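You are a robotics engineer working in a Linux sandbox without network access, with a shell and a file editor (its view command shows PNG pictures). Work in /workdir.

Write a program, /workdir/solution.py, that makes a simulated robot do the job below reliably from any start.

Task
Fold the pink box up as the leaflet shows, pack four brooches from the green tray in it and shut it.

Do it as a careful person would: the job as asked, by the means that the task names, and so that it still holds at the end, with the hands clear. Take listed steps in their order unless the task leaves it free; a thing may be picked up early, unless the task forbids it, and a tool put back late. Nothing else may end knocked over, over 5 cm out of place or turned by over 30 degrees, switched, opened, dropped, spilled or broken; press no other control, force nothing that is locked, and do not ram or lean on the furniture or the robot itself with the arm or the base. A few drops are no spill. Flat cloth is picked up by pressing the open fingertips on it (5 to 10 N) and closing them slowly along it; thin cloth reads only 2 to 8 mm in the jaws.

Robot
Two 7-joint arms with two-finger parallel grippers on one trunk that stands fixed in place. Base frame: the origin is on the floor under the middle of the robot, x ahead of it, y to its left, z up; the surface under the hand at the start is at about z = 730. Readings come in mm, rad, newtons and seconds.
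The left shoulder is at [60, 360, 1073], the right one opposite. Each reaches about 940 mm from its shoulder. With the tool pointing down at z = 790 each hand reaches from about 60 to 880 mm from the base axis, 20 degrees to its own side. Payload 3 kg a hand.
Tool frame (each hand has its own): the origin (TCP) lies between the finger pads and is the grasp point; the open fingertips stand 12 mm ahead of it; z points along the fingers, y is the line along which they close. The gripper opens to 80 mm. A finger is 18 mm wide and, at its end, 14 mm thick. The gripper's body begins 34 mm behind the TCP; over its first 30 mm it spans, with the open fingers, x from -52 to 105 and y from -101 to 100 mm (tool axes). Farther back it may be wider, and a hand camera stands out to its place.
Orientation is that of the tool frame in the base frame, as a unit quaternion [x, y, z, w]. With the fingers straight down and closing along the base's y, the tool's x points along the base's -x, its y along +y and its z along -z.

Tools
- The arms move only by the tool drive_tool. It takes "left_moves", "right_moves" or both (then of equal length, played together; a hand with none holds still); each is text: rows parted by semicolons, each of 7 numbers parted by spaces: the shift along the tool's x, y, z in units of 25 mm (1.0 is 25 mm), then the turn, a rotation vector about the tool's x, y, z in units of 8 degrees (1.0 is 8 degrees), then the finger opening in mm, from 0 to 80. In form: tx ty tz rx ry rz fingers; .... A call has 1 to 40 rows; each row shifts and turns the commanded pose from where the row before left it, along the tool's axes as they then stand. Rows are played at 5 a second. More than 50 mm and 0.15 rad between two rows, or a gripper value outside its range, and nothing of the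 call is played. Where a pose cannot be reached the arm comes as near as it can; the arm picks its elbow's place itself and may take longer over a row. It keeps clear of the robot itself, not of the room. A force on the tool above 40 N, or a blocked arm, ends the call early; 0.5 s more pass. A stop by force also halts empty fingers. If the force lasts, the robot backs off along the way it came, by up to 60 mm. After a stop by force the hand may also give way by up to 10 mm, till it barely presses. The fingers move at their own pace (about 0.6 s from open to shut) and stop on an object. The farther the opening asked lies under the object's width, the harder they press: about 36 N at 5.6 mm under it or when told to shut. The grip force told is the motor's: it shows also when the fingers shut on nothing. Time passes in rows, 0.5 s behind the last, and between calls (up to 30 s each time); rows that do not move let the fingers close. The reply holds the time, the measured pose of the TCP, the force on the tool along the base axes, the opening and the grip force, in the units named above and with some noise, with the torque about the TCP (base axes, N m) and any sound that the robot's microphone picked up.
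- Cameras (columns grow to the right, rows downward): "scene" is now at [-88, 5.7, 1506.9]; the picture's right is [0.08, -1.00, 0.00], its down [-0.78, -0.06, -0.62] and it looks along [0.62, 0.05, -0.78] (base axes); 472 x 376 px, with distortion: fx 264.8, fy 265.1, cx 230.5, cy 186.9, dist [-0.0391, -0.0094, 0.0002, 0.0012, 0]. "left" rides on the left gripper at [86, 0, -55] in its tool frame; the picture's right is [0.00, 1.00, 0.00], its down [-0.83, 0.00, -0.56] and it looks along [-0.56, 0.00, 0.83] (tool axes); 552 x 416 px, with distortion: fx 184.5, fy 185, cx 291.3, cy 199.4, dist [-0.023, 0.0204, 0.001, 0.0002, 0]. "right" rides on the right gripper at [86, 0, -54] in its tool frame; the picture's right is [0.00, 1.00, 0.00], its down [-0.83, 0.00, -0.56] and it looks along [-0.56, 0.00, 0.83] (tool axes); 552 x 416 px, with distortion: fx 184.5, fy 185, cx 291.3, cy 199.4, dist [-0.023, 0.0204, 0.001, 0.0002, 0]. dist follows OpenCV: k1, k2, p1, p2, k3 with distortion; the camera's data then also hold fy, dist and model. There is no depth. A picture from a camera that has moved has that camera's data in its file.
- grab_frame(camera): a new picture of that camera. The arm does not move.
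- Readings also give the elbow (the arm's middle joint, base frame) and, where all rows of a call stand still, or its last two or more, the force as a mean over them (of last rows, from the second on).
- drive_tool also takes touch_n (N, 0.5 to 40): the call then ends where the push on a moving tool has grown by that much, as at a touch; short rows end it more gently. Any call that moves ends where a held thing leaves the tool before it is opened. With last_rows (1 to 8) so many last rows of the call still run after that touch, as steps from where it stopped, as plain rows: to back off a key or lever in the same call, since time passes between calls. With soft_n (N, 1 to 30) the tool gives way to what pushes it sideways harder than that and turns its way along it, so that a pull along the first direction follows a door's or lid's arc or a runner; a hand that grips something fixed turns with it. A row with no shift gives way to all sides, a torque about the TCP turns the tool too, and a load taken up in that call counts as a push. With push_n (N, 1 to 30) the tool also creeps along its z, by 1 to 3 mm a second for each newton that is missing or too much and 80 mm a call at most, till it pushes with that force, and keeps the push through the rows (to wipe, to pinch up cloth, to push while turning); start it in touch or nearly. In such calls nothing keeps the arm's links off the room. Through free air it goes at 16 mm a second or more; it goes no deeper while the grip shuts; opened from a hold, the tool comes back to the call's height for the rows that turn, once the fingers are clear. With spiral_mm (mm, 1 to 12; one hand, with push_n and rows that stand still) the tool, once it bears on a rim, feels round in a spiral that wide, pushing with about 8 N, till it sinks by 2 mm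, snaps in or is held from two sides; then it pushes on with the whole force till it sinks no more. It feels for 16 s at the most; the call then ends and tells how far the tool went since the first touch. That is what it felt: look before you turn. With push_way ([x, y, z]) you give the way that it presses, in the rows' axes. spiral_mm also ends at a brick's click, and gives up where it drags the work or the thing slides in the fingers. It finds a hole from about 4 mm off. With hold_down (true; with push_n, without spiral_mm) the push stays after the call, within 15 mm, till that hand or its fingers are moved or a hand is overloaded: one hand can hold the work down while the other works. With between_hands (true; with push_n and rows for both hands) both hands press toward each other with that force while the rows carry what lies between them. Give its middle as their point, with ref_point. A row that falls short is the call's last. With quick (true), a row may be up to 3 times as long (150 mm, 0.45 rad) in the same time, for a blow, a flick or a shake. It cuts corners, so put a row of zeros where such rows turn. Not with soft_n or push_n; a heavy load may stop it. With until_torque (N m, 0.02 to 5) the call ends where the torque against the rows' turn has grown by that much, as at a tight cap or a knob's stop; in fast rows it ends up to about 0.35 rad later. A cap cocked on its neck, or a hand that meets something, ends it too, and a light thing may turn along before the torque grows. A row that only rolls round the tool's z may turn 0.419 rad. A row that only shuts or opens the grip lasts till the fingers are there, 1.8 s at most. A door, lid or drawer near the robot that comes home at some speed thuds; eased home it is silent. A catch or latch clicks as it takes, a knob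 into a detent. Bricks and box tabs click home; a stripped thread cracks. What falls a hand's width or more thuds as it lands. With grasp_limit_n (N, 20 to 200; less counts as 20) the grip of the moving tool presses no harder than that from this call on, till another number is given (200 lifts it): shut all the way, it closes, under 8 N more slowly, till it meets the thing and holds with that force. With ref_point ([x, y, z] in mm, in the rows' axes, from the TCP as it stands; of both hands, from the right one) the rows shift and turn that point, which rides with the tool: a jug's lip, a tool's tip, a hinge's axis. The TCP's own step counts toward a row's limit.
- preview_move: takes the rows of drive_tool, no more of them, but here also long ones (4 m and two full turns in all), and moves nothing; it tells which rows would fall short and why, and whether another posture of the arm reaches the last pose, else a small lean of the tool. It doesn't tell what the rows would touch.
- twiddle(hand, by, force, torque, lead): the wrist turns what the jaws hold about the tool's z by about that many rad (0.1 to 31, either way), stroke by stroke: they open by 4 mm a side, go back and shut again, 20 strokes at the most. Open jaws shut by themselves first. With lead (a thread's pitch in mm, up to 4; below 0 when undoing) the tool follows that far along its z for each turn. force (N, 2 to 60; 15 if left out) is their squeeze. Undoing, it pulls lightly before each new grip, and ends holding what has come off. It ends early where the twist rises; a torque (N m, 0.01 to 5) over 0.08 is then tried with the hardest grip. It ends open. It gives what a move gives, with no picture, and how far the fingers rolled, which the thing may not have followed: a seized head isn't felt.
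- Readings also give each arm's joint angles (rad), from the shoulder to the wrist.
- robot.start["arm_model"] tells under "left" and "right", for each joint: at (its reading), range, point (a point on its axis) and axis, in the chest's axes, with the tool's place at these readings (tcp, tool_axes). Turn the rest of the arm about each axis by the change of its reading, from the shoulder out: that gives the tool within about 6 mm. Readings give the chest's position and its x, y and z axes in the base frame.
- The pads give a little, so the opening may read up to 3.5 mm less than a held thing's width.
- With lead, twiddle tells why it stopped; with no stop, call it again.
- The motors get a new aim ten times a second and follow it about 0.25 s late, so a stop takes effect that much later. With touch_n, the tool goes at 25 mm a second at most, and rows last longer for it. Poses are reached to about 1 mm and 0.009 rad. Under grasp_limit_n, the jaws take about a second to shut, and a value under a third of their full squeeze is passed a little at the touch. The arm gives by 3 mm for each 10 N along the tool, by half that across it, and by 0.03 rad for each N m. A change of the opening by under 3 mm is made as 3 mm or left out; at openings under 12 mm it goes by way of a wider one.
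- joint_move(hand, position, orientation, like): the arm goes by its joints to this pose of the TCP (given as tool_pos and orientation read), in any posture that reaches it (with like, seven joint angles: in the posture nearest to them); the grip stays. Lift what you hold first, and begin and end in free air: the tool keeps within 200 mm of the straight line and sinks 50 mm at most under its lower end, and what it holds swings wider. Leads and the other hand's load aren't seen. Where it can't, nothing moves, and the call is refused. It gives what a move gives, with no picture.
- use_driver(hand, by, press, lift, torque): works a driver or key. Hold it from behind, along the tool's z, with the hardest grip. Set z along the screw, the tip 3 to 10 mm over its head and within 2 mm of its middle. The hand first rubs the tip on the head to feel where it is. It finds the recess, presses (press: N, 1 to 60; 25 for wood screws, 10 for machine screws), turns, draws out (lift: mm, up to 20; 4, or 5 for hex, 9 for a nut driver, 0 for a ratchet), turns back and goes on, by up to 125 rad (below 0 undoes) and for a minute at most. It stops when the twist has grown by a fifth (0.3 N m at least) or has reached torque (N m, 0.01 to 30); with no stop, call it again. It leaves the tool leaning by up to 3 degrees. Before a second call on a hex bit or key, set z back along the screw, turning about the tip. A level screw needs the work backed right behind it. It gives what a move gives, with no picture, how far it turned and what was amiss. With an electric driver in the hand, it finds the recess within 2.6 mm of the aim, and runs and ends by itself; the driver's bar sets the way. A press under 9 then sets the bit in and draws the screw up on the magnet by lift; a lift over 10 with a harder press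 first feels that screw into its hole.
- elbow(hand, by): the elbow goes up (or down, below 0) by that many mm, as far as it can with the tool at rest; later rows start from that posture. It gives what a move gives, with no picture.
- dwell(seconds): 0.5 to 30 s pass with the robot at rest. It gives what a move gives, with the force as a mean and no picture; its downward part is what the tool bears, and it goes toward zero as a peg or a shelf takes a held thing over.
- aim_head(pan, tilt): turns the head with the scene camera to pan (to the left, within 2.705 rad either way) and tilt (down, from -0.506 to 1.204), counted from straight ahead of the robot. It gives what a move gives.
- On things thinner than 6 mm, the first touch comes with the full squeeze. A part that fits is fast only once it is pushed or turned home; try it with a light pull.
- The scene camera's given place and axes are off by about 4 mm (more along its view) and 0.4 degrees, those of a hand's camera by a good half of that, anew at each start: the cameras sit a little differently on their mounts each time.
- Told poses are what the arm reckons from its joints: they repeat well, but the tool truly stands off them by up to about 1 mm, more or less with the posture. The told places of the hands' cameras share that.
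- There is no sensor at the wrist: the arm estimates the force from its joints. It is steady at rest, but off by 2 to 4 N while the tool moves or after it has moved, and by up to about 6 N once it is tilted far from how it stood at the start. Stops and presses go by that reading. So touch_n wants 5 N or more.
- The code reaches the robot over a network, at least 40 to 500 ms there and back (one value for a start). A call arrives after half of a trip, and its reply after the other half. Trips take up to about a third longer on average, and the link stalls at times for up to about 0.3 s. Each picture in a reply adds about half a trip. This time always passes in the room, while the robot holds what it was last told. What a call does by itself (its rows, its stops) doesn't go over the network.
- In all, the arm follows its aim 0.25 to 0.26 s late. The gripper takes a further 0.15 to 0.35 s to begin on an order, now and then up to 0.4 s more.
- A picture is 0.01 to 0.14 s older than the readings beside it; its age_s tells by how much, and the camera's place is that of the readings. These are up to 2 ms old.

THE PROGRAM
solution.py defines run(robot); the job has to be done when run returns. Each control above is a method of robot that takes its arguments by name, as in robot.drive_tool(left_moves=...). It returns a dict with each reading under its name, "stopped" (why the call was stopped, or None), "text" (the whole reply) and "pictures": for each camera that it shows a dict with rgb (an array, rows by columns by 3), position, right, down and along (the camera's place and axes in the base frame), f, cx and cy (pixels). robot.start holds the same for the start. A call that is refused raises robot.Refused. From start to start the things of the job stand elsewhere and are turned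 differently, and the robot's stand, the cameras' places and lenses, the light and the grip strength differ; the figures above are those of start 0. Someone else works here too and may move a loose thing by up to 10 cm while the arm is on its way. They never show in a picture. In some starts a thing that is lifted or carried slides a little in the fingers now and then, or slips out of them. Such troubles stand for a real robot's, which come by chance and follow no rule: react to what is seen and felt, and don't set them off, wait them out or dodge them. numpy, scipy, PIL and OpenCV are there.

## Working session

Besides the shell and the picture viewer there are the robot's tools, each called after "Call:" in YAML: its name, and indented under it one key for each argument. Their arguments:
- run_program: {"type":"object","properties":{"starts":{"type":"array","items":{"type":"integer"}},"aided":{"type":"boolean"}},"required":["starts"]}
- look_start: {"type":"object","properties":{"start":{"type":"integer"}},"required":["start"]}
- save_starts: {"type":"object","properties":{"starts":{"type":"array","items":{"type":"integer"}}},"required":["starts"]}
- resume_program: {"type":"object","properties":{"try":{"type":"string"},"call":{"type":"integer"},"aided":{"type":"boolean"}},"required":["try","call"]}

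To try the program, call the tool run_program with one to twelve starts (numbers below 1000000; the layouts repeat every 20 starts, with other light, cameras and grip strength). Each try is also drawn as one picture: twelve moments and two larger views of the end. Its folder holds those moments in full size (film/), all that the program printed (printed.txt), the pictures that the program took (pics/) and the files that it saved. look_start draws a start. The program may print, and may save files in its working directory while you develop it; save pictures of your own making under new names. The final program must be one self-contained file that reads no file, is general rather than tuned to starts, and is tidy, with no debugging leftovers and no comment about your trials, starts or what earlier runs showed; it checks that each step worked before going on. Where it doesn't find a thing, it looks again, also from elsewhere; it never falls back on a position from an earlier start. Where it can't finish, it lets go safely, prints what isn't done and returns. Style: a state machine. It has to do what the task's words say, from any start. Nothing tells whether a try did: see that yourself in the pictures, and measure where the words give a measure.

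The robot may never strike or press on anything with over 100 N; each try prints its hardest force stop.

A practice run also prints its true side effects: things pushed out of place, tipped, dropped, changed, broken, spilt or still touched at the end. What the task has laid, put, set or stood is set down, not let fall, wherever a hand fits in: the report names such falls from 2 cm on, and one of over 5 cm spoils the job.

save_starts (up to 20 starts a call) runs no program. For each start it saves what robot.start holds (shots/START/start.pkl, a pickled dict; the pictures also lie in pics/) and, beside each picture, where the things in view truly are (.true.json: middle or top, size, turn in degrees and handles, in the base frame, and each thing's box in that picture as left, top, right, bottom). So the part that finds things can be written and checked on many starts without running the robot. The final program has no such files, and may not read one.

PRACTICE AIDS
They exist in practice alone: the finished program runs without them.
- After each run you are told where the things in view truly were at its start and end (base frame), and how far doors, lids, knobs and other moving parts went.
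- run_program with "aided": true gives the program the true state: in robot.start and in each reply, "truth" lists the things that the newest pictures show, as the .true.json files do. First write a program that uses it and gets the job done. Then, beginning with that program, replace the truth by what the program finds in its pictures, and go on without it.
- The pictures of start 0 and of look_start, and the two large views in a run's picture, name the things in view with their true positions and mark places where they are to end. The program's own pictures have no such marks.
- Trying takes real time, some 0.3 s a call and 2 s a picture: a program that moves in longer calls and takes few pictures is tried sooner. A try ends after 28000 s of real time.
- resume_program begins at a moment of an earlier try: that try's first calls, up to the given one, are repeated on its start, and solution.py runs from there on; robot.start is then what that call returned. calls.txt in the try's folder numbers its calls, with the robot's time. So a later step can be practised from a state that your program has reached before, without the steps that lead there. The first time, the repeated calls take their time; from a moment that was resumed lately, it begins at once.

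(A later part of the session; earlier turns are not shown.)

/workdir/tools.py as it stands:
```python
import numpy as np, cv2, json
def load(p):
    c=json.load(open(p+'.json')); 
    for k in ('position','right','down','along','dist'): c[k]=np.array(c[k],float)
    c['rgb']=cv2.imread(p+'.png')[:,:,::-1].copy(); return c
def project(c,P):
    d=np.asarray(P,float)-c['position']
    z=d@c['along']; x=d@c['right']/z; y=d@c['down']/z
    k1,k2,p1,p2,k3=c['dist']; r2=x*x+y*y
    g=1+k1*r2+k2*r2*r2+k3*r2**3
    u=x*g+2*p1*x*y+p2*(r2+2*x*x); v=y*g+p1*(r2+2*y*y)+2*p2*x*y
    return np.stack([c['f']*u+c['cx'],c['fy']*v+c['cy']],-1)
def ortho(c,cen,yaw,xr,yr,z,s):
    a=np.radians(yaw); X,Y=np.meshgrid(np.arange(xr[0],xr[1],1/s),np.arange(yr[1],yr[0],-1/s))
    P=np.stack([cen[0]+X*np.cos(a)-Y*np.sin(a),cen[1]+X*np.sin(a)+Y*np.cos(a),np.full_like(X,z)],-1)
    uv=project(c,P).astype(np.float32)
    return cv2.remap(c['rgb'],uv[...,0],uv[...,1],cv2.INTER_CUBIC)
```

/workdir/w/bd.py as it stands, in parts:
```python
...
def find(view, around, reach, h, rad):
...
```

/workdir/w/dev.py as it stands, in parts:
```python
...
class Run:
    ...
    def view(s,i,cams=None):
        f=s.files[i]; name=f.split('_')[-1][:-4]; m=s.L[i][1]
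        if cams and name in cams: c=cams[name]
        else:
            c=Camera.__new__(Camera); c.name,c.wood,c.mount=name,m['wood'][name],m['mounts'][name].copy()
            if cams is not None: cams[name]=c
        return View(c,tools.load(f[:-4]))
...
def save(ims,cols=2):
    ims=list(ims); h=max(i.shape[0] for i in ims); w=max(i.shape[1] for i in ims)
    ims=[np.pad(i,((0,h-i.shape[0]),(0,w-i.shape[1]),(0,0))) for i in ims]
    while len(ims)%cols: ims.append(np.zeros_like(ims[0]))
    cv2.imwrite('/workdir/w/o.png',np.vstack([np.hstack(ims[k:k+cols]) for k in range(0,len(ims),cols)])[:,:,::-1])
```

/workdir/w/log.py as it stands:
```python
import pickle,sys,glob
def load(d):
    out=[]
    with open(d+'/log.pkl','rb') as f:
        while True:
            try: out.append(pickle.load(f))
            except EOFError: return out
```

```bash
cd /workdir; for s in 14 17 1; do echo == $s; cut -c1-175 runs/059_start$s/printed.txt | grep -v packed | head -32; done
```

```text
== 14
[12 t22] slide_blank m-1.0 a-1.00 true 668 213 y11 err 0.5 -2.0 0.3 |
[22 t38] slide_blank m0.0 a0.95 true 556 172 y3 err -0.7 -2.9 0.3 |
[32 t50] fold_side 1 m0.0 a0.93 true 536 165 y1 err -0.5 -2.2 -0.2 |
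[56 t95] fold_side -1 m0.0 a0.94 true 534 167 y2 err -1.0 -2.8 0.7 | fs 74/76 fbe -12/-12 ffe -13/-12
[82 t143] fold_ear 1 -1 m0.0 a0.97 true 538 168 y1 err -0.3 -2.6 0.1 | fs 74/76 fbe -12/-12 ffe -13/-12 ns 78/76 nbe -16/-16 nfe -17/-16
[94 t166] fold_ear 1 1 m0.0 a0.92 true 538 167 y1 err -0.3 -2.0 0.3 | fs 74/76 fbe -12/-12 ffe 82/74 ns 78/76 nbe -16/-16 nfe -17/-16
[108 t191] fold_ear -1 -1 m0.0 a0.91 true 539 167 y1 err -0.0 -3.1 0.5 | fs 74/76 fbe 90/91 ffe 82/74 ns 78/76 nbe -16/-16 nfe -17/-16
[120 t214] fold_ear -1 1 m0.0 a0.90 true 539 167 y2 err 0.3 -2.6 -0.2 | fs 74/76 fbe 90/91 ffe 82/74 ns 78/77 nbe -16/-16 nfe 80/74
[134 t239] lock_front m0.0 a0.92 true 539 167 y2 err 0.5 -2.0 0.1 | fs 74/76 fbe 90/91 ffe 82/74 ns 78/77 nbe 89/90 nfe 80/74
   roll opening 20.0
   roll opening 16.6
   roll opening 9.2
   press [-3.3 -6.6 21.6] 2
[160 t294] slide_box m0.0 a0.90 true 540 166 y2 err -0.4 -0.6 -0.1 | fw 82/89 wt 80/87 iw 80/92 fs 89/89 fbe 90/90 ffe 90/90 ns 89/89 nbe 89/89 nfe 90/90
[172 t315] fold_wing 1 m0.0 a0.89 true 530 91 y0 err -0.2 -0.0 -0.0 | fw 82/89 wt 80/86 iw 80/93 fs 89/89 fbe 90/90 ffe 90/90 ns 89/89 nbe 89/89 nfe 90/90
[196 t358] fold_wing -1 m0.0 a0.87 true 532 93 y1 err 0.2 0.2 -0.2 | fw 82/89 wt 80/86 iw 80/93 fs 89/89 fw 88/89 fbe 90/90 ffe 90/90 ns 89/89 nbe 89/89 nfe 90/90
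[221 t402] fold_flap m0.0 a0.93 true 534 93 y1 err -0.6 0.1 -0.3 | fw 82/89 wt 80/86 iw 80/93 fs 89/89 fw 88/89 fbe 90/90 ffe 90/90 ns 89/89 nw 88/88 nbe 89/89 nfe 90/90
[245 t449] raise_back_wall m0.0 a0.94 true 533 92 y0 err -0.1 0.5 0.3 | fw 82/89 wt 80/86 iw 80/93 flap 72/70 fs 89/89 fw 88/89 fbe 90/90 ffe 90/90 ns 89/89 nw 88/88 nbe 89/89
[260 t485] fetch_brooch 0 m0.0 a0.69 true 533 93 y0 err -0.9 0.1 0.4 | fw 82/89 wt 80/85 iw 80/94 bw 37/90 lid -3/0 flap 72/70 fs 89/89 fw 88/89 fbe 90/90 ffe 90/90 ns 89/89 n
[279 t524] fetch_brooch 1 m0.0 a0.72 true 533 93 y0 err -0.2 0.0 0.5 | fw 82/89 wt 80/85 iw 80/94 bw 37/35 lid -3/0 flap 72/70 fs 89/89 fw 88/89 fbe 90/90 ffe 90/90 ns 89/89 n
[298 t561] fetch_brooch 2 m0.0 a0.73 true 533 93 y0 err -0.8 -0.0 0.4 | fw 82/89 wt 80/85 iw 80/94 bw 37/35 lid -3/0 flap 72/70 fs 89/89 fw 88/89 fbe 90/90 ffe 90/90 ns 89/89 
[324 t621] fetch_brooch 3 m0.1 a0.74 true 533 93 y0 err -0.5 0.1 0.4 | fw 82/89 wt 80/85 iw 80/94 bw 37/35 lid -3/0 flap 72/70 fs 89/89 fw 88/89 fbe 90/90 ffe 90/90 ns 89/89 n
[343 t655] shut_lid m0.0 a0.67 true 533 93 y0 err -0.6 0.3 0.4 | fw 82/89 wt 80/85 iw 80/94 bw 37/35 lid -3/0 flap 72/70 fs 89/89 fw 88/89 fbe 90/90 ffe 90/90 ns 89/89 nw 88/8
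[361 t702] None m0.1 a0.79 true 533 92 y-1 err -0.2 0.1 0.2 | fw 82/89 wt 80/86 iw 80/94 bw 88/88 lid 89/94 flap 88/85 fs 89/90 fw 88/89 fbe 90/89 ffe 90/90 ns 89/90 nw 88/88 
{'scene': array([0., 0., 0., 0., 0., 0.]), 'right': array([ 0.2,  4.2,  1.1, -0.4, -0.4,  0.3]), 'left': array([ 3.7,  0.2, -0.9, -0.1,  0.1,  0.3])} 430.0
== 17
[12 t22] slide_blank m-1.0 a-1.00 true 526 114 y-5 err 0.2 -2.0 -0.0 |
[22 t36] fold_side 1 m0.0 a0.92 true 494 158 y-1 err 0.0 -2.2 -0.1 |
[46 t79] fold_side 1 m0.0 a0.69 true 492 159 y0 err 0.3 -2.4 0.1 | fs 69/76 fbe -9/-11 ffe -10/-11
[59 t118] fold_side -1 m0.0 a0.64 true 492 159 y0 err -0.1 -2.2 0.3 | fs 78/81 fbe -17/-18 ffe -20/-18
[85 t174] fold_ear 1 -1 m0.0 a0.72 true 496 159 y-2 err 0.3 -1.6 0.5 | fs 78/81 fbe -17/-18 ffe -20/-18 ns 78/76 nbe -14/-16 nfe -17/-16
[97 t204] fold_ear 1 1 m0.0 a0.78 true 496 160 y-2 err 0.6 -2.0 0.5 | fs 78/82 fbe -17/-18 ffe 85/74 ns 78/76 nbe -14/-16 nfe -17/-16
[111 t229] fold_ear -1 -1 m0.0 a0.82 true 498 160 y-1 err 0.4 -2.0 -0.4 | fs 78/82 fbe 89/91 ffe 85/74 ns 78/76 nbe -14/-16 nfe -17/-16
[123 t250] fold_ear -1 1 m0.0 a0.78 true 498 159 y-1 err 1.0 -1.2 -0.3 | fs 78/82 fbe 89/90 ffe 85/74 ns 78/76 nbe -14/-16 nfe 82/74
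[137 t274] lock_front m0.0 a0.75 true 500 160 y-1 err 0.3 -1.9 -0.2 | fs 78/82 fbe 89/90 ffe 85/74 ns 78/77 nbe 89/90 nfe 82/74
   roll opening 20.5
   roll opening 9.1
   press [-1.8  1.2 17.2] 0
   press [-4.3 -1.2 24.6] 0
[162 t334] lock_front m0.0 a0.61 true 501 148 y-1 err 1.0 0.5 -0.1 | fw 51/51 wt 50/50 iw 51/57 fs 89/82 fbe 89/90 ffe 90/81 ns 89/90 nbe 89/90 nfe 90/80
   roll opening 9.1
   press [-6. -5. 21.] 2
[179 t377] slide_box m0.0 a0.82 true 503 147 y-1 err 0.8 -0.4 0.2 | fw 84/89 wt 90/88 iw 90/92 fs 89/89 fbe 89/89 ffe 90/90 ns 89/89 nbe 89/89 nfe 90/90
[191 t396] fold_wing 1 m0.0 a0.80 true 487 90 y0 err 1.1 -0.0 -0.2 | fw 84/89 wt 90/87 iw 90/92 fs 89/89 fbe 89/89 ffe 90/90 ns 89/89 nbe 89/89 nfe 90/90
[215 t438] fold_wing -1 m0.0 a0.77 true 489 91 y0 err 0.7 -0.6 0.5 | fw 84/89 wt 90/87 iw 90/92 fs 89/89 fw 88/88 fbe 89/89 ffe 90/90 ns 89/89 nbe 89/89 nfe 90/90
[240 t480] fold_flap m0.0 a0.81 true 490 91 y0 err 0.5 0.4 -0.1 | fw 84/89 wt 90/87 iw 90/92 fs 89/89 fw 88/88 fbe 89/89 ffe 90/90 ns 89/89 nw 89/88 nbe 89/89 nfe 90/90
[265 t526] raise_back_wall m0.0 a0.84 true 490 91 y0 err 0.5 0.5 -0.4 | fw 84/89 wt 90/87 iw 90/92 flap 72/70 fs 89/89 fw 88/88 fbe 89/89 ffe 90/90 ns 89/89 nw 89/88 nbe 89/89
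[280 t558] fetch_brooch 0 m0.0 a0.66 true 491 91 y-1 err 0.2 -0.7 0.1 | fw 84/89 wt 90/86 iw 90/93 bw 36/90 lid -2/0 flap 72/70 fs 89/89 fw 88/88 fbe 89/90 ffe 90/90 ns 89/89 
[299 t597] fetch_brooch 1 m0.0 a0.65 true 491 91 y-1 err 0.7 -0.6 0.3 | fw 84/89 wt 90/86 iw 90/93 bw 36/34 lid -2/0 flap 72/70 fs 89/89 fw 88/88 fbe 89/90 ffe 90/90 ns 89/89 
[318 t631] fetch_brooch 2 m0.1 a0.65 true 491 91 y-1 err 0.8 -0.4 0.2 | fw 84/89 wt 90/86 iw 90/93 bw 36/34 lid -2/0 flap 72/70 fs 89/89 fw 88/88 fbe 89/90 ffe 90/90 ns 89/89 
[344 t687] fetch_brooch 3 m0.0 a0.67 true 491 91 y-1 err 0.6 -0.5 0.2 | fw 84/89 wt 90/86 iw 90/93 bw 36/34 lid -2/0 flap 72/70 fs 89/89 fw 88/88 fbe 89/90 ffe 90/90 ns 89/89 
[363 t722] shut_lid m0.0 a0.66 true 491 91 y-1 err 0.4 -0.1 0.1 | fw 84/89 wt 90/86 iw 90/93 bw 36/34 lid -2/0 flap 72/70 fs 89/89 fw 88/88 fbe 89/90 ffe 90/90 ns 89/89 nw 89/
[381 t767] None m0.1 a0.74 true 492 89 y-2 err 0.1 0.4 0.6 | fw 84/89 wt 90/86 iw 90/93 bw 87/88 lid 90/95 flap 88/85 fs 89/90 fw 88/88 fbe 89/90 ffe 90/90 ns 89/90 nw 89/88 n
{'scene': array([0., 0., 0., 0., 0., 0.]), 'right': array([ 0.9,  4.3, -0.4, -0.4, -0. ,  0.2]), 'left': array([ 2. , -0.8, -0.6,  0.1,  0.2,  0.5])} 388.0
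== 1
[12 t22] slide_blank m-1.0 a-1.00 true 528 312 y-12 err -0.7 -1.5 0.7 |
[22 t37] slide_blank m0.0 a0.99 true 522 312 y-11 err -1.1 -1.3 -0.1 |
[32 t49] slide_blank m0.0 a0.92 true 464 311 y-8 err -0.5 -1.0 0.4 |
[42 t62] slide_blank m0.0 a0.92 true 449 267 y-5 err -0.9 -1.9 0.3 |
[52 t74] fold_side 1 m0.0 a0.92 true 442 250 y-3 err -0.6 -1.6 -0.3 |
[75 t118] fold_side -1 m0.0 a0.90 true 440 252 y-2 err -0.5 -1.1 0.5 | fs 75/76 fbe -13/-13 ffe -13/-13
[100 t164] fold_ear 1 -1 m0.0 a0.95 true 443 253 y-3 err -0.4 -1.0 0.3 | fs 75/76 fbe -13/-13 ffe -13/-13 ns 78/77 nbe -18/-19 nfe -19/-19
[112 t187] fold_ear 1 1 m0.0 a0.92 true 442 253 y-3 err -0.6 -1.0 0.3 | fs 75/76 fbe -13/-13 ffe 81/75 ns 78/76 nbe -18/-19 nfe -19/-19
[126 t213] fold_ear -1 -1 m0.0 a0.92 true 442 254 y-3 err -0.7 -1.5 0.2 | fs 75/77 fbe 89/91 ffe 81/75 ns 78/76 nbe -18/-19 nfe -19/-19
[138 t236] fold_ear -1 1 m0.0 a0.91 true 441 254 y-3 err -0.2 -1.0 0.3 | fs 75/76 fbe 89/90 ffe 81/75 ns 78/77 nbe -18/-19 nfe 77/74
[153 t264] lock_front m0.0 a0.90 true 440 254 y-2 err -0.3 -0.7 -0.3 | fs 75/76 fbe 89/90 ffe 81/75 ns 78/78 nbe 89/91 nfe 77/74
   roll opening 9.0
   press [-1.9 -1.9 21.2] 0
   press [-4.2 -3.1 28.8] 0
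[176 t312] lock_front m0.0 a0.60 true 440 247 y-2 err -0.4 -0.1 0.0 | fw 51/50 wt 51/50 iw 49/56 fs 89/79 fbe 89/90 ffe 90/80 ns 89/90 nbe 89/90 nfe 90/79
   roll opening 9.0
   press [-1.9  1.6 18.2] 0
   press [-4.1 -1.5 25.7] 0
[194 t357] lock_front m0.0 a0.59 true 439 238 y-2 err 0.5 0.6 -0.1 | fw 52/51 wt 51/47 iw 51/61 fs 89/80 fbe 89/89 ffe 90/80 ns 89/90 nbe 89/90 nfe 90/80
   roll opening 9.0
   press [-3.5 -4.1 19.1] 2
[211 t401] slide_box m0.0 a0.89 true 441 237 y-2 err -0.1 0.4 -0.3 | fw 86/89 wt 90/85 iw 90/94 fs 89/89 fbe 89/89 ffe 90/90 ns 89/89 nbe 89/90 nfe 90/90
[223 t422] fold_wing 1 m0.0 a0.88 true 432 114 y0 err -0.2 -0.3 -0.1 | fw 86/89 wt 90/85 iw 90/94 fs 89/89 fbe 89/89 ffe 90/90 ns 89/89 nbe 89/90 nfe 90/90
[247 t465] fold_wing -1 m0.0 a0.88 true 433 115 y0 err -0.0 0.4 0.4 | fw 86/89 wt 90/85 iw 90/94 fs 89/89 fw 88/89 fbe 89/89 ffe 90/90 ns 89/89 nbe 89/90 nfe 90/90
[273 t510] fold_flap m0.0 a0.96 true 433 116 y0 err 0.2 0.1 -0.3 | fw 86/89 wt 90/85 iw 90/94 fs 89/89 fw 88/89 fbe 89/89 ffe 90/90 ns 89/89 nw 88/89 nbe 89/90 nfe 90/90
[297 t556] raise_back_wall m0.0 a0.95 true 434 116 y-1 err -0.5 0.5 0.2 | fw 86/89 wt 90/85 iw 90/94 flap 72/71 fs 89/89 fw 88/89 fbe 89/89 ffe 90/90 ns 89/89 nw 88/89 nbe 89/
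[312 t590] fetch_brooch 0 m0.0 a0.88 true 435 116 y-1 err -0.9 -0.0 -0.1 | fw 86/89 wt 90/84 iw 90/95 bw 37/90 lid 1/5 flap 72/71 fs 89/89 fw 88/89 fbe 89/90 ffe 90/90 ns 89/8
[338 t629] fetch_brooch 1 m0.0 a0.89 true 435 116 y-1 err -0.8 -0.3 -0.2 | fw 86/89 wt 90/84 iw 90/95 bw 37/34 lid 1/5 flap 72/71 fs 89/89 fw 88/89 fbe 89/90 ffe 90/90 ns 89/8
[357 t659] fetch_brooch 1 m0.0 a0.87 true 435 116 y-1 err -0.6 -0.4 -0.1 | fw 86/89 wt 90/84 iw 90/95 bw 37/34 lid 1/5 flap 72/71 fs 89/89 fw 88/89 fbe 89/90 ffe 90/90 ns 89/8
[376 t688] fetch_brooch 2 m0.0 a0.88 true 435 116 y-1 err -0.8 -0.0 -0.1 | fw 86/89 wt 90/84 iw 90/95 bw 37/34 lid 1/5 flap 72/71 fs 89/89 fw 88/89 fbe 89/90 ffe 90/90 ns 89/8
stow_brooch: the right hand fell short
[402 t735] fetch_brooch 2 m0.0 a0.89 true 435 116 y-1 err -0.9 0.2 -0.2 | fw 86/89 wt 90/84 iw 90/95 bw 37/34 lid 1/5 flap 72/71 fs 89/89 fw 88/89 fbe 89/90 ffe 90/90 ns 89/89
```

```bash
cd /workdir/w; python3 - <<'E'
from log import load
import numpy as np
np.set_printoptions(precision=2,suppress=True,linewidth=200)
L=load('../runs/059_start13')
for a,m in L[118:132]:
    if m['call']!='grab_frame':
        print(m['n'],m['call'], np.array(a['left_tool_pos']), np.array(m['aim']['left'][0]).round(), np.array(a['left_joint angles']), np.array(a['left_elbow']).round(), a['stopped'], a['text'][a['text'].find('chest axes')+70:][:300].replace('\n',' '))
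import pickle
s=pickle.load(open('../shots/13/start.pkl','rb'))
for j in s['arm_model']['left']['joints'] if isinstance(s['arm_model']['left'],dict) and 'joints' in s['arm_model']['left'] else [s['arm_model']['left']]: print(j)
E
cat bt.py; python3 bt.py 059_start1 338 404
```

```text
119 drive_tool [357.5 314.3 825.8] [358. 315. 825.] [ 0.02 -0.06  0.14  2.94  1.1   0.39 -2.44] [ 123.  347. 1393.] None , 1.0]] head pan, tilt: [0.164, 0.85]
120 drive_tool [438.3 328.9 953.1] [358. 315. 825.] [-0.22 -0.33  0.33  2.75  0.16  0.71 -1.59] [  37.  328. 1397.] None an, tilt: [0.164, 0.85]
123 drive_tool [311.8 352.4 839.8] [439. 328. 952.] [-1.21 -1.02  1.47  3.03  1.58  1.33 -2.68] [  43.   82. 1244.] None an, tilt: [0.164, 0.85]
124 drive_tool [311.9 352.3 839.9] [312. 352. 840.] [-1.21 -1.02  1.47  3.03  1.57  1.33 -2.68] [  43.   83. 1245.] None an, tilt: [0.164, 0.85]
125 drive_tool [313.  353.2 858.1] [312. 352. 840.] [-1.22 -1.35  1.48  3.03  1.6   1.66 -2.66] [  32.   43. 1148.] None , 1.0]] head pan, tilt: [0.164, 0.85]
126 drive_tool [312.9 353.3 858.1] [313. 353. 858.] [-1.22 -1.35  1.48  3.03  1.6   1.66 -2.66] [  33.   43. 1149.] None an, tilt: [0.164, 0.85]
127 drive_tool [437.5 330.  951.8] [313. 353. 858.] [-1.31 -1.44  1.32  2.63  1.29  1.58 -2.35] [  58.   39. 1135.] None , 1.0]] head pan, tilt: [0.164, 0.85]
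128 elbow [437.6 330.3 951.7] [437. 330. 952.] [-1.14 -0.91  1.26  2.67  0.99  1.12 -2.18] [  34.  114. 1287.] None  head pan, tilt: [0.164, 0.85]
131 drive_tool [311.3 352.2 839. ] [437. 330. 952.] [-1.2  -1.01  1.47  3.03  1.57  1.31 -2.68] [  42.   84. 1247.] None  head pan, tilt: [0.164, 0.85]
132 drive_tool [311.3 352.4 839. ] [311. 352. 839.] [-1.21 -1.01  1.47  3.03  1.57  1.32 -2.68] [  45.   85. 1249.] None an, tilt: [0.164, 0.85]
{'at': [0.13073, -0.26913, 0.09215, 2.62812, 0.03491, 0.78208, 0.19478], 'range': [[-2.86234, 2.86234], [-1.72788, 1.72788], [-2.86234, 2.86234], [0.10472, 3.03687], [-2.86234, 2.86234], [-0.57596, 3.12414], [-3.64774, 2.07694]], 'point': [[60.0, 360.0, 0.0], [60.0, 360.0, 0.0], [-23.3, 370.9, 304.6], [54.2, 353.1, 326.5], [376.5, 286.6, 112.1], [376.5, 286.6, 112.1], [462.8, 269.6, 5.0]], 'axis': [[0.0, 0.0, -1.0], [0.1303, 0.9915, 0.0], [0.2636, -0.0346, -0.964], [0.2176, 0.9757, 0.0244], [-0.6913, 0.1364, 0.7096], [0.1934, 0.9811, -0.0001], [0.0003, 0.0001, 1.0]], 'slides': [False, False, False, False, False, False, False], 'tcp': [462.8, 269.6, -95.0], 'tool_axes': [[-1.0, -0.0002, 0.0003], [-0.0002, 1.0, -0.0001], [-0.0003, -0.0001, -1.0]]}
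from dev import *
R=Run(sys.argv[1]); f=lambda v:'['+' '.join('%.1f'%x for x in v)+']'
for i in range(int(sys.argv[2]),min(int(sys.argv[3]),len(R.L))):
    a,m=R.L[i]
    if m['call']=='grab_frame': print(i+1,'pic'); continue
    if 'right_tool_pos' not in a: continue
    br=[(x['centre'],x['tilt']) for x in a.get('truth') or [] if x['name']=='brooch']
    tr=[x['centre'][:2] for x in a.get('truth') or [] if x['name']=='green tray']
    p=vec(*a['right_tool_pos']); br.sort(key=lambda b:np.linalg.norm(p-b[0]))
    print(i+1,f(p-vec(0,0,742)),'F'+f(a['right_contact_force']),'o%.1f g%.0f'%(a['right_opening'],a['right_grip_force']),br[:1],tr,(a['stopped'] or '')[:50],a.get('heard') or '')
339 [409.8 -87.8 159.9] F[1.2 -0.2 -0.7] o0.0 g28 [([597.0, -114.0, 746.0], 0)] []  
340 [624.1 -70.6 191.5] F[1.0 -0.6 -0.2] o47.6 g0 [([597.0, -114.0, 746.0], 0)] [[631.0, -73.0]]  
341 pic
342 [623.2 -112.3 71.6] F[0.0 -0.8 -0.9] o47.6 g0 [([597.0, -114.0, 746.0], 0)] [[631.0, -73.0]]  
343 pic
344 [598.3 -113.1 35.6] F[1.0 -0.8 -0.3] o47.6 g0 [([597.0, -114.0, 746.0], 0)] [[631.0, -73.0]]  
345 [598.0 -113.3 10.8] F[1.2 -1.1 -0.1] o47.6 g0 [([597.0, -114.0, 746.0], 0)] [[631.0, -73.0]]  
346 [598.0 -113.4 10.9] F[1.1 -0.9 0.1] o23.2 g35 [([597.0, -113.0, 746.0], 1)] [[631.0, -73.0]]  
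347 [598.0 -113.2 41.3] F[1.5 -0.2 -0.9] o23.2 g36 [([597.0, -113.0, 777.0], 1)] [[631.0, -73.0]]  
348 [433.0 92.7 70.1] F[0.7 -1.6 -0.2] o23.0 g36 [([433.0, 92.0, 806.0], 0)] []  
349 pic
350 [434.1 94.4 20.1] F[1.4 -0.8 0.1] o23.0 g36 [([434.0, 94.0, 756.0], 1)] []  
351 [434.4 94.4 9.9] F[1.4 -0.4 -1.0] o23.0 g36 [([434.0, 94.0, 745.0], 1)] []  
352 [434.4 94.4 9.9] F[1.4 -0.5 -0.9] o37.0 g0 [([434.0, 94.0, 745.0], 0)] []  
353 [434.2 94.3 78.9] F[1.2 0.4 -0.6] o37.2 g0 [([434.0, 94.0, 814.0], 0)] []  
354 [411.4 -86.6 159.8] F[1.9 0.3 0.0] o23.2 g34 [([411.0, -85.0, 895.0], 20)] []  
355 [411.3 -87.1 159.8] F[0.7 -0.4 -0.7] o23.2 g34 [([411.0, -85.0, 895.0], 20)] []  
356 pic
357 pic
358 [411.4 -87.3 159.9] F[1.0 -1.0 -1.8] o23.2 g34 [([411.0, -85.0, 895.0], 20)] []  
359 [625.2 -67.7 190.7] F[1.0 -0.2 -1.0] o48.2 g0 [([664.0, -32.0, 746.0], 0)] [[631.0, -73.0]]  thud
360 pic
361 [689.5 -28.8 71.5] F[-0.5 0.5 -0.3] o48.2 g0 [([664.0, -32.0, 746.0], 0)] [[631.0, -73.0]]  
362 pic
363 [664.1 -29.3 35.9] F[0.8 -1.4 -0.5] o48.2 g0 [([664.0, -32.0, 746.0], 0)] [[631.0, -73.0]]  
364 [664.4 -29.8 10.3] F[1.7 0.0 0.8] o48.2 g0 [([664.0, -32.0, 746.0], 0)] [[631.0, -73.0]]  
365 [664.6 -30.0 10.5] F[1.7 0.1 0.6] o23.5 g35 [([664.0, -31.0, 746.0], 1)] [[631.0, -73.0]]  
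366 [664.1 -30.1 40.5] F[1.4 -0.1 -0.8] o23.5 g36 [([664.0, -31.0, 776.0], 0)] [[631.0, -73.0]]  
367 [433.7 93.1 68.3] F[1.1 -0.7 -0.2] o23.5 g35 [([434.0, 93.0, 804.0], 0)] []  
368 pic
369 [433.9 94.2 20.7] F[1.2 -0.5 -0.8] o23.5 g35 [([434.0, 94.0, 757.0], 0)] []  
370 [433.8 94.1 10.3] F[0.7 -1.3 0.5] o23.5 g35 [([434.0, 94.0, 746.0], 0)] []  
371 [433.8 94.1 10.4] F[0.7 -1.1 0.6] o37.5 g0 [([434.0, 94.0, 745.0], 0)] []  
372 [433.5 93.0 80.1] F[1.7 -1.1 -0.4] o37.5 g0 [([434.0, 94.0, 745.0], 0)] []  
373 [411.2 -87.5 160.5] F[1.0 0.7 -1.0] o0.0 g25 [([451.0, -18.0, 741.0], 166)] []  
374 [410.3 -87.7 160.6] F[0.9 -0.2 -1.3] o0.0 g25 [([451.0, -18.0, 741.0], 166)] []  
375 pic
376 pic
377 [410.3 -87.7 160.6] F[1.0 -1.1 -1.9] o0.0 g25 [([451.0, -18.0, 741.0], 166)] []  
378 [625.2 -69.1 190.6] F[1.2 0.5 -0.7] o47.9 g0 [([672.0, -106.0, 746.0], 0)] [[631.0, -73.0]]  
379 pic
380 [696.6 -103.4 71.6] F[1.5 -1.1 0.1] o47.9 g0 [([672.0, -106.0, 746.0], 0)] [[631.0, -73.0]]  
381 pic
382 [673.3 -105.4 35.4] F[1.0 -0.7 -0.5] o47.9 g0 [([672.0, -106.0, 746.0], 0)] [[631.0, -73.0]]  
383 [673.1 -105.5 10.6] F[1.6 -1.1 0.3] o47.9 g0 [([672.0, -106.0, 746.0], 0)] [[631.0, -73.0]]  
384 [673.0 -105.5 10.5] F[1.8 -0.9 0.5] o23.2 g36 [([672.0, -107.0, 746.0], 0)] [[631.0, -73.0]]  
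385 [672.8 -105.6 40.6] F[0.5 -1.0 -0.9] o23.0 g36 [([672.0, -107.0, 777.0], 0)] [[631.0, -73.0]]  
386 [478.1 119.5 69.0] F[0.4 -1.3 -1.0] o22.7 g36 [([477.0, 119.0, 802.0], 13)] []  
387 pic
388 [409.2 -87.8 157.4] F[0.3 -0.3 -0.6] o22.1 g36 [([409.0, -85.0, 890.0], 26)] []  
389 [409.9 -88.1 157.6] F[0.6 -0.9 -0.7] o22.4 g36 [([410.0, -86.0, 890.0], 26)] []  
390 pic
391 pic
392 [409.8 -88.1 157.6] F[0.6 -1.2 -0.3] o22.4 g36 [([410.0, -86.0, 890.0], 26)] []  
393 [477.9 119.0 67.7] F[1.7 -0.6 -1.1] o22.4 g36 [([477.0, 119.0, 800.0], 17)] []  
394 pic
395 [477.9 120.0 20.6] F[0.8 0.8 1.0] o22.4 g36 [([477.0, 120.0, 753.0], 18)] []  
396 [479.0 120.6 16.6] F[-1.6 -4.1 13.3] o22.1 g36 [([478.0, 121.0, 749.0], 18)] []  
397 [479.1 120.7 16.7] F[1.8 0.3 -0.1] o36.4 g0 [([478.0, 120.0, 747.0], 6)] []  
398 [478.8 121.0 182.0] F[1.2 -0.3 -0.1] o36.4 g0 [([478.0, 120.0, 912.0], 6)] []  
399 [410.1 -88.4 159.2] F[2.2 0.5 -0.8] o23.5 g34 [([411.0, -86.0, 890.0], 21)] []  
400 [410.3 -88.3 159.3] F[1.0 -0.3 -0.4] o23.5 g34 [([411.0, -85.0, 890.0], 21)] []  
401 pic
402 pic
403 [410.4 -88.3 159.3] F[1.0 -1.3 0.1] o23.5 g33 [([411.0, -85.0, 890.0], 21)] []  
404 [625.1 -70.0 189.3] F[0.2 -0.3 -0.5] o47.6 g0 [([451.0, -18.0, 741.0], 166)] [[631.0, -73.0]]  thud
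```

```bash
cd /workdir/w; cat lay.py; python3 lay.py 2>&1 | tail -25; cat geom.py | head -60; cat arm.py
```

```text
import sys; sys.path.insert(0,'/workdir')
import json,glob,numpy as np,pickle
from tools import *
def rect(c,yaw,a,b):
    t=np.radians(yaw); R=np.array([[np.cos(t),-np.sin(t)],[np.sin(t),np.cos(t)]])
    return np.array([[a,b],[a,-b],[-a,-b],[-a,b]])@R.T+c[:2]
def truth(i):
    T={}
    for f in glob.glob('shots/%d/pics/*.true.json'%i):
        for t in json.load(open(f))['things']: T[t['name']]=t
    return T
if __name__=='__main__':
  for i in range(20):
    T=truth(i)
    b=T['pink box']; g=T.get('green tray'); l=[v for k,v in T.items() if 'leaflet' in k]
    G=rect(np.array(g['centre']),g['yaw'],85,85); k=G[:,1].argmax()
    s=''
    if l:
        l=l[0]; L=rect(np.array(l['centre']),l['yaw'],210,96.5); L=L[np.argsort(L[:,0])[:2]]; L=L[np.argsort(L[:,1])]; s='(%d %d) (%d %d)'%(*L[0],*L[1])
    c=load('shots/%d/pics/000_scene'%i)
    X,Y=np.meshgrid(np.arange(280,520,1.),np.arange(-330,-50,2.))
    uv=project(c,np.stack([X,Y,730+0*X],-1)).astype(np.float32)
    im=cv2.remap(c['rgb'],uv[...,0],uv[...,1],cv2.INTER_LINEAR).astype(float)
    w=np.median((im[...,0]-im[...,2])/(im.sum(-1)+10),0); d=np.convolve(w,[1]*4+[-1]*4,'same')[6:-6]
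    e=286+d.argmax()
    print(i,'box %d %d y%d'%(*b['centre'][:2],b['yaw']),'| edge',e,'| tray %d %d corner %d %d'%(*g['centre'][:2],*G[k]),'| leaflet',s, [k for k in T if 'pink box' not in k and k not in('brooch','green tray','box leaflet')])
  s=pickle.load(open('shots/0/start.pkl','rb')); print(s.keys()); print(s['arm_model']['right'])
Traceback (most recent call last):
  File "/workdir/w/lay.py", line 15, in <module>
    b=T['pink box']; g=T.get('green tray'); l=[v for k,v in T.items() if 'leaflet' in k]
      ~^^^^^^^^^^^^
KeyError: 'pink box'
import numpy as np
from scipy.spatial import cKDTree
def loft(levels,step=4):
    P=[]
    zs=[l[0] for l in levels]
    for z in np.arange(zs[0],zs[-1]+0.01,step):
        x0,x1,y0,y1=[np.interp(z,zs,[l[i] for l in levels]) for i in (1,2,3,4)]
        xs=np.linspace(x0,x1,int((x1-x0)/step)+2); ys=np.linspace(y0,y1,int((y1-y0)/step)+2)
        if z==zs[0] or z+step>zs[-1]: P+=[(x,y,-z) for x in xs for y in ys]
        else: P+=[(x,y,-z) for x in xs for y in (y0,y1)]+[(x,y,-z) for x in (x0,x1) for y in ys]
    return np.array(P)
def parts(o):
    h=o/2
    th=np.linspace(0,2*np.pi,60)
    d={'f+':loft([(-12,-9,9,h,h+14),(34,-10,10,h,h+26)],3),'f-':loft([(-12,-9,9,-h-14,-h),(34,-10,10,-h-26,-h)],3),
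       'body':loft([(34,-16,16,-88,88),(48,-22,22,-102,102),(85,-31,31,-102,102),(112,-31,31,-95,95)]),
       'cam':loft([(44,80,95,-18,18),(70,72,108,-18,18),(85,82,92,-18,18)]),
       'mount':np.array([(x,0,-np.interp(x,[25,85],[92,68])) for x in np.arange(25,85,4)]),
       'block':loft([(42,-52,-29,-15,15),(85,-52,-29,-15,15)]),
       'wrist':np.array([(45*np.cos(t),45*np.sin(t),-z) for t in th for z in np.arange(112,260,5)])}
    return d
def world(pose): 
    p,R,o=pose; return {k:P@R.T+p for k,P in parts(o).items()}
def gap(a,b):
    A,B=world(a),world(b); best=(1e9,)
    for k,P in A.items():
        T=cKDTree(P)
        for l,Q in B.items():
            d=T.query(Q)[0].min()
            if d<best[0]: best=(round(d,1),k,l)
    return best
def low(a):
    A=world(a); return {k:round(P[:,2].min()-730,1) for k,P in A.items() if k in('body','cam','block','f+','f-')}
import numpy as np,pickle,sys
sys.path.insert(0,'/workdir/w')
from scipy.spatial.transform import Rotation as Rot
from scipy.spatial import cKDTree
import geom
M=pickle.load(open('/workdir/shots/17/start.pkl','rb'))['arm_model']
CH=np.array([0,0,1073.1])
def fk(h,q):
    m=M[h]; P=np.array(m['point'],float); A=np.array(m['axis'],float); A/=np.linalg.norm(A,axis=1)[:,None]
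    t=np.array(m['tcp'],float); T=np.array(m['tool_axes'],float).T
    for i in range(7):
        R=Rot.from_rotvec(A[i]*(q[i]-m['at'][i])).as_matrix()
        P[i+1:]=(P[i+1:]-P[i])@R.T+P[i]; A[i+1:]=A[i+1:]@R.T; t=R@(t-P[i])+P[i]; T=R@T
    return P+CH,A,t+CH,T
def spheres(h,q):
    P,A,t,T=fk(h,q); s=1 if h=='right' else -1
    out=[]
    def cap(n,a,b,r):
        for k in np.linspace(0,1,max(2,int(np.linalg.norm(b-a)/15))): out.append((n,a+(b-a)*k,r))
    W=P[4]; ax5=A[4]*(1 if h=='right' else -1); y=A[5]*s
    cap('upper',P[1],P[2],62); cap('elbow',P[3]-60*A[3],P[3]+60*A[3],58)
    cap('fore',W-384*ax5,W-220*ax5,58)
    cap('beam',W-220*ax5+45*y,W-130*ax5+85*y,30);cap('beam',W-130*ax5+85*y,W+90*y,30)
    cap('house',W+20*y,W+82*y,48); cap('l6',W,W,50)
    z=T[:,2]; F=t-207*z
    cap('l6',W,F,46); cap('l7',F-35*z,F+70*z,46)
    return out,(t,T)
def clear(ql,qr,ol=0,orr=0):
    L,pl=spheres('left',ql); R,pr=spheres('right',qr)
    def arr(S,p,o):
        W=geom.world((*p,o)); W.pop('wrist')
        n=[s[0] for s in S]; c=[s[1] for s in S]; r=[s[2] for s in S]
        for k,P in W.items():
            P=P[::5]; n+=[k]*len(P); c+=list(P); r+=[0]*len(P)
        return n,np.array(c),np.array(r)
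    a,b=arr(L,pl,ol),arr(R,pr,orr)
    from scipy.spatial.distance import cdist
    D=cdist(a[1],b[1])-a[2][:,None]-b[2][None]
    i,j=np.unravel_index(D.argmin(),D.shape)
    return round(float(D[i,j])),a[0][i],b[0][j]
if __name__=='__main__':
    from log import load
    lim=float(sys.argv[2]) if len(sys.argv)>2 else 30
    for i,(r,c) in enumerate(load(sys.argv[1])):
        if "left_opening" not in r: continue
        g=clear(r['left_joint angles'],r['right_joint angles'],r['left_opening'],r['right_opening'])
        if g[0]<lim or r['stopped']: print(i,r['t'],g,np.round(r['left_tool_pos']),np.round(r['right_tool_pos']),(r['stopped'] or '')[:60])
```

```bash
cd /workdir/w; cat mf.py; python3 - <<'E'
from dev import *
R=Run('059_start1')
ims=[]
for n in (401,402,405,408,411,414):
    i=n-1
    while i not in R.files: i+=1
    print(i+1,R.files[i]); ims.append(R.view(i).shot['rgb'])
save(ims,3)
E
```

```text
from dev import *
R=Run(sys.argv[1]); ims=[]
for n in sys.argv[2:]:
    i=int(n)-1; v=R.view(i); box=R.box(i)
    shape = v.silhouette(box)
    core, near, far = cv2.erode(shape, disc(7)), cv2.dilate(shape, disc(7)), cv2.dilate(shape, disc(19))
    im=draw(v,box,s=1)
    im[(core*v.wood*v.clear)>0]=(0,255,255); im[((far-near)*(v.pink>0.7)*(v.purple<0.5)*v.clear)>0]=(255,255,0)
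    ims+=[v.shot['rgb'],im]
save(ims)
401 /workdir/runs/059_start1/pics/450_left.png
402 /workdir/runs/059_start1/pics/451_right.png
405 /workdir/runs/059_start1/pics/454_right.png
408 /workdir/runs/059_start1/pics/457_right.png
411 /workdir/runs/059_start1/pics/460_right.png
414 /workdir/runs/059_start1/pics/463_right.png
```

View /workdir/w/o.png

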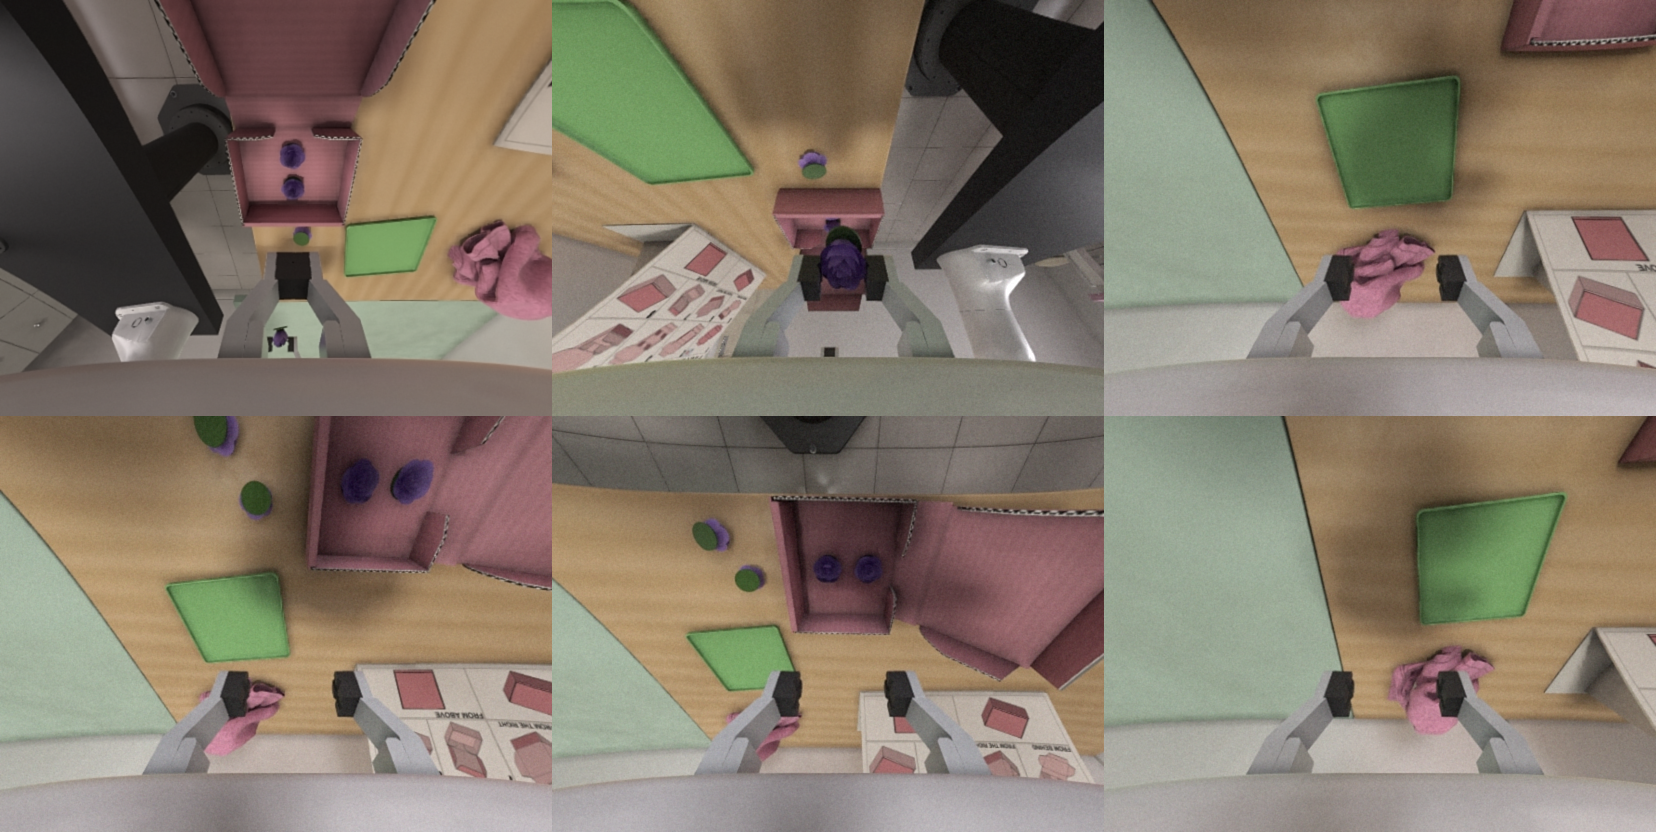

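```bash
cd /workdir; python3 w/lay.py 2>&1 | head -20 | cut -c1-150; grep -h -A12 '"brooch"' shots/1/pics/000_right.true.json | head -30 | tr -d '\n ' | cut -c1-400; cd w; python3 mf.py 059_start1 387 349
```

```text
0 box 476 255 y5 | edge 344 | tray 546 -155 corner 560 -35 | leaflet (785 100) (676 505) ['pink t-shirt']
1 box 528 312 y-12 | edge 330 | tray 631 -73 corner 706 20 | leaflet (730 153) (722 573) []
2 box 592 222 y-2 | edge 375 | tray 617 -170 corner 700 -83 | leaflet  []
3 box 651 265 y-7 | edge 341 | tray 647 -149 corner 594 -40 | leaflet  []
4 box 501 179 y-13 | edge 333 | tray 476 -183 corner 455 -64 | leaflet (684 -38) (721 379) []
5 box 504 180 y26 | edge 339 | tray 624 -175 corner 590 -59 | leaflet (726 63) (660 478) []
6 box 551 183 y5 | edge 344 | tray 585 -189 corner 637 -80 | leaflet  []
7 box 579 69 y-2 | edge 333 | tray 537 -295 corner 587 -186 | leaflet  []
Traceback (most recent call last):
  File "/workdir/w/lay.py", line 16, in <module>
    G=rect(np.array(g['centre']),g['yaw'],85,85); k=G[:,1].argmax()
                    ~^^^^^^^^^^
TypeError: 'NoneType' object is not subscriptable
{"time_s":0.0,"things":[{"name":"pinkbox","centre":[528.0,312.0,731.0],"size":[163.0,143.0,3.0],"yaw":-12.0,"tilt":0,"foot_top_z":[730.0,733.0],"box":[508,-124,723,117]},{"name":"brooch","centre":[597.0,-114.0,746.0],"size":[37.0,37.0,24.0],"yaw":-174.0,"tilt":0,"foot_top_z":[734.0,758.0],"box":[295,90,318,116]},{"name":"pinkboxinside","top":[528.0,313.0,733.0],"size":[136.0,106.0],"yaw":-12.0},{"
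```

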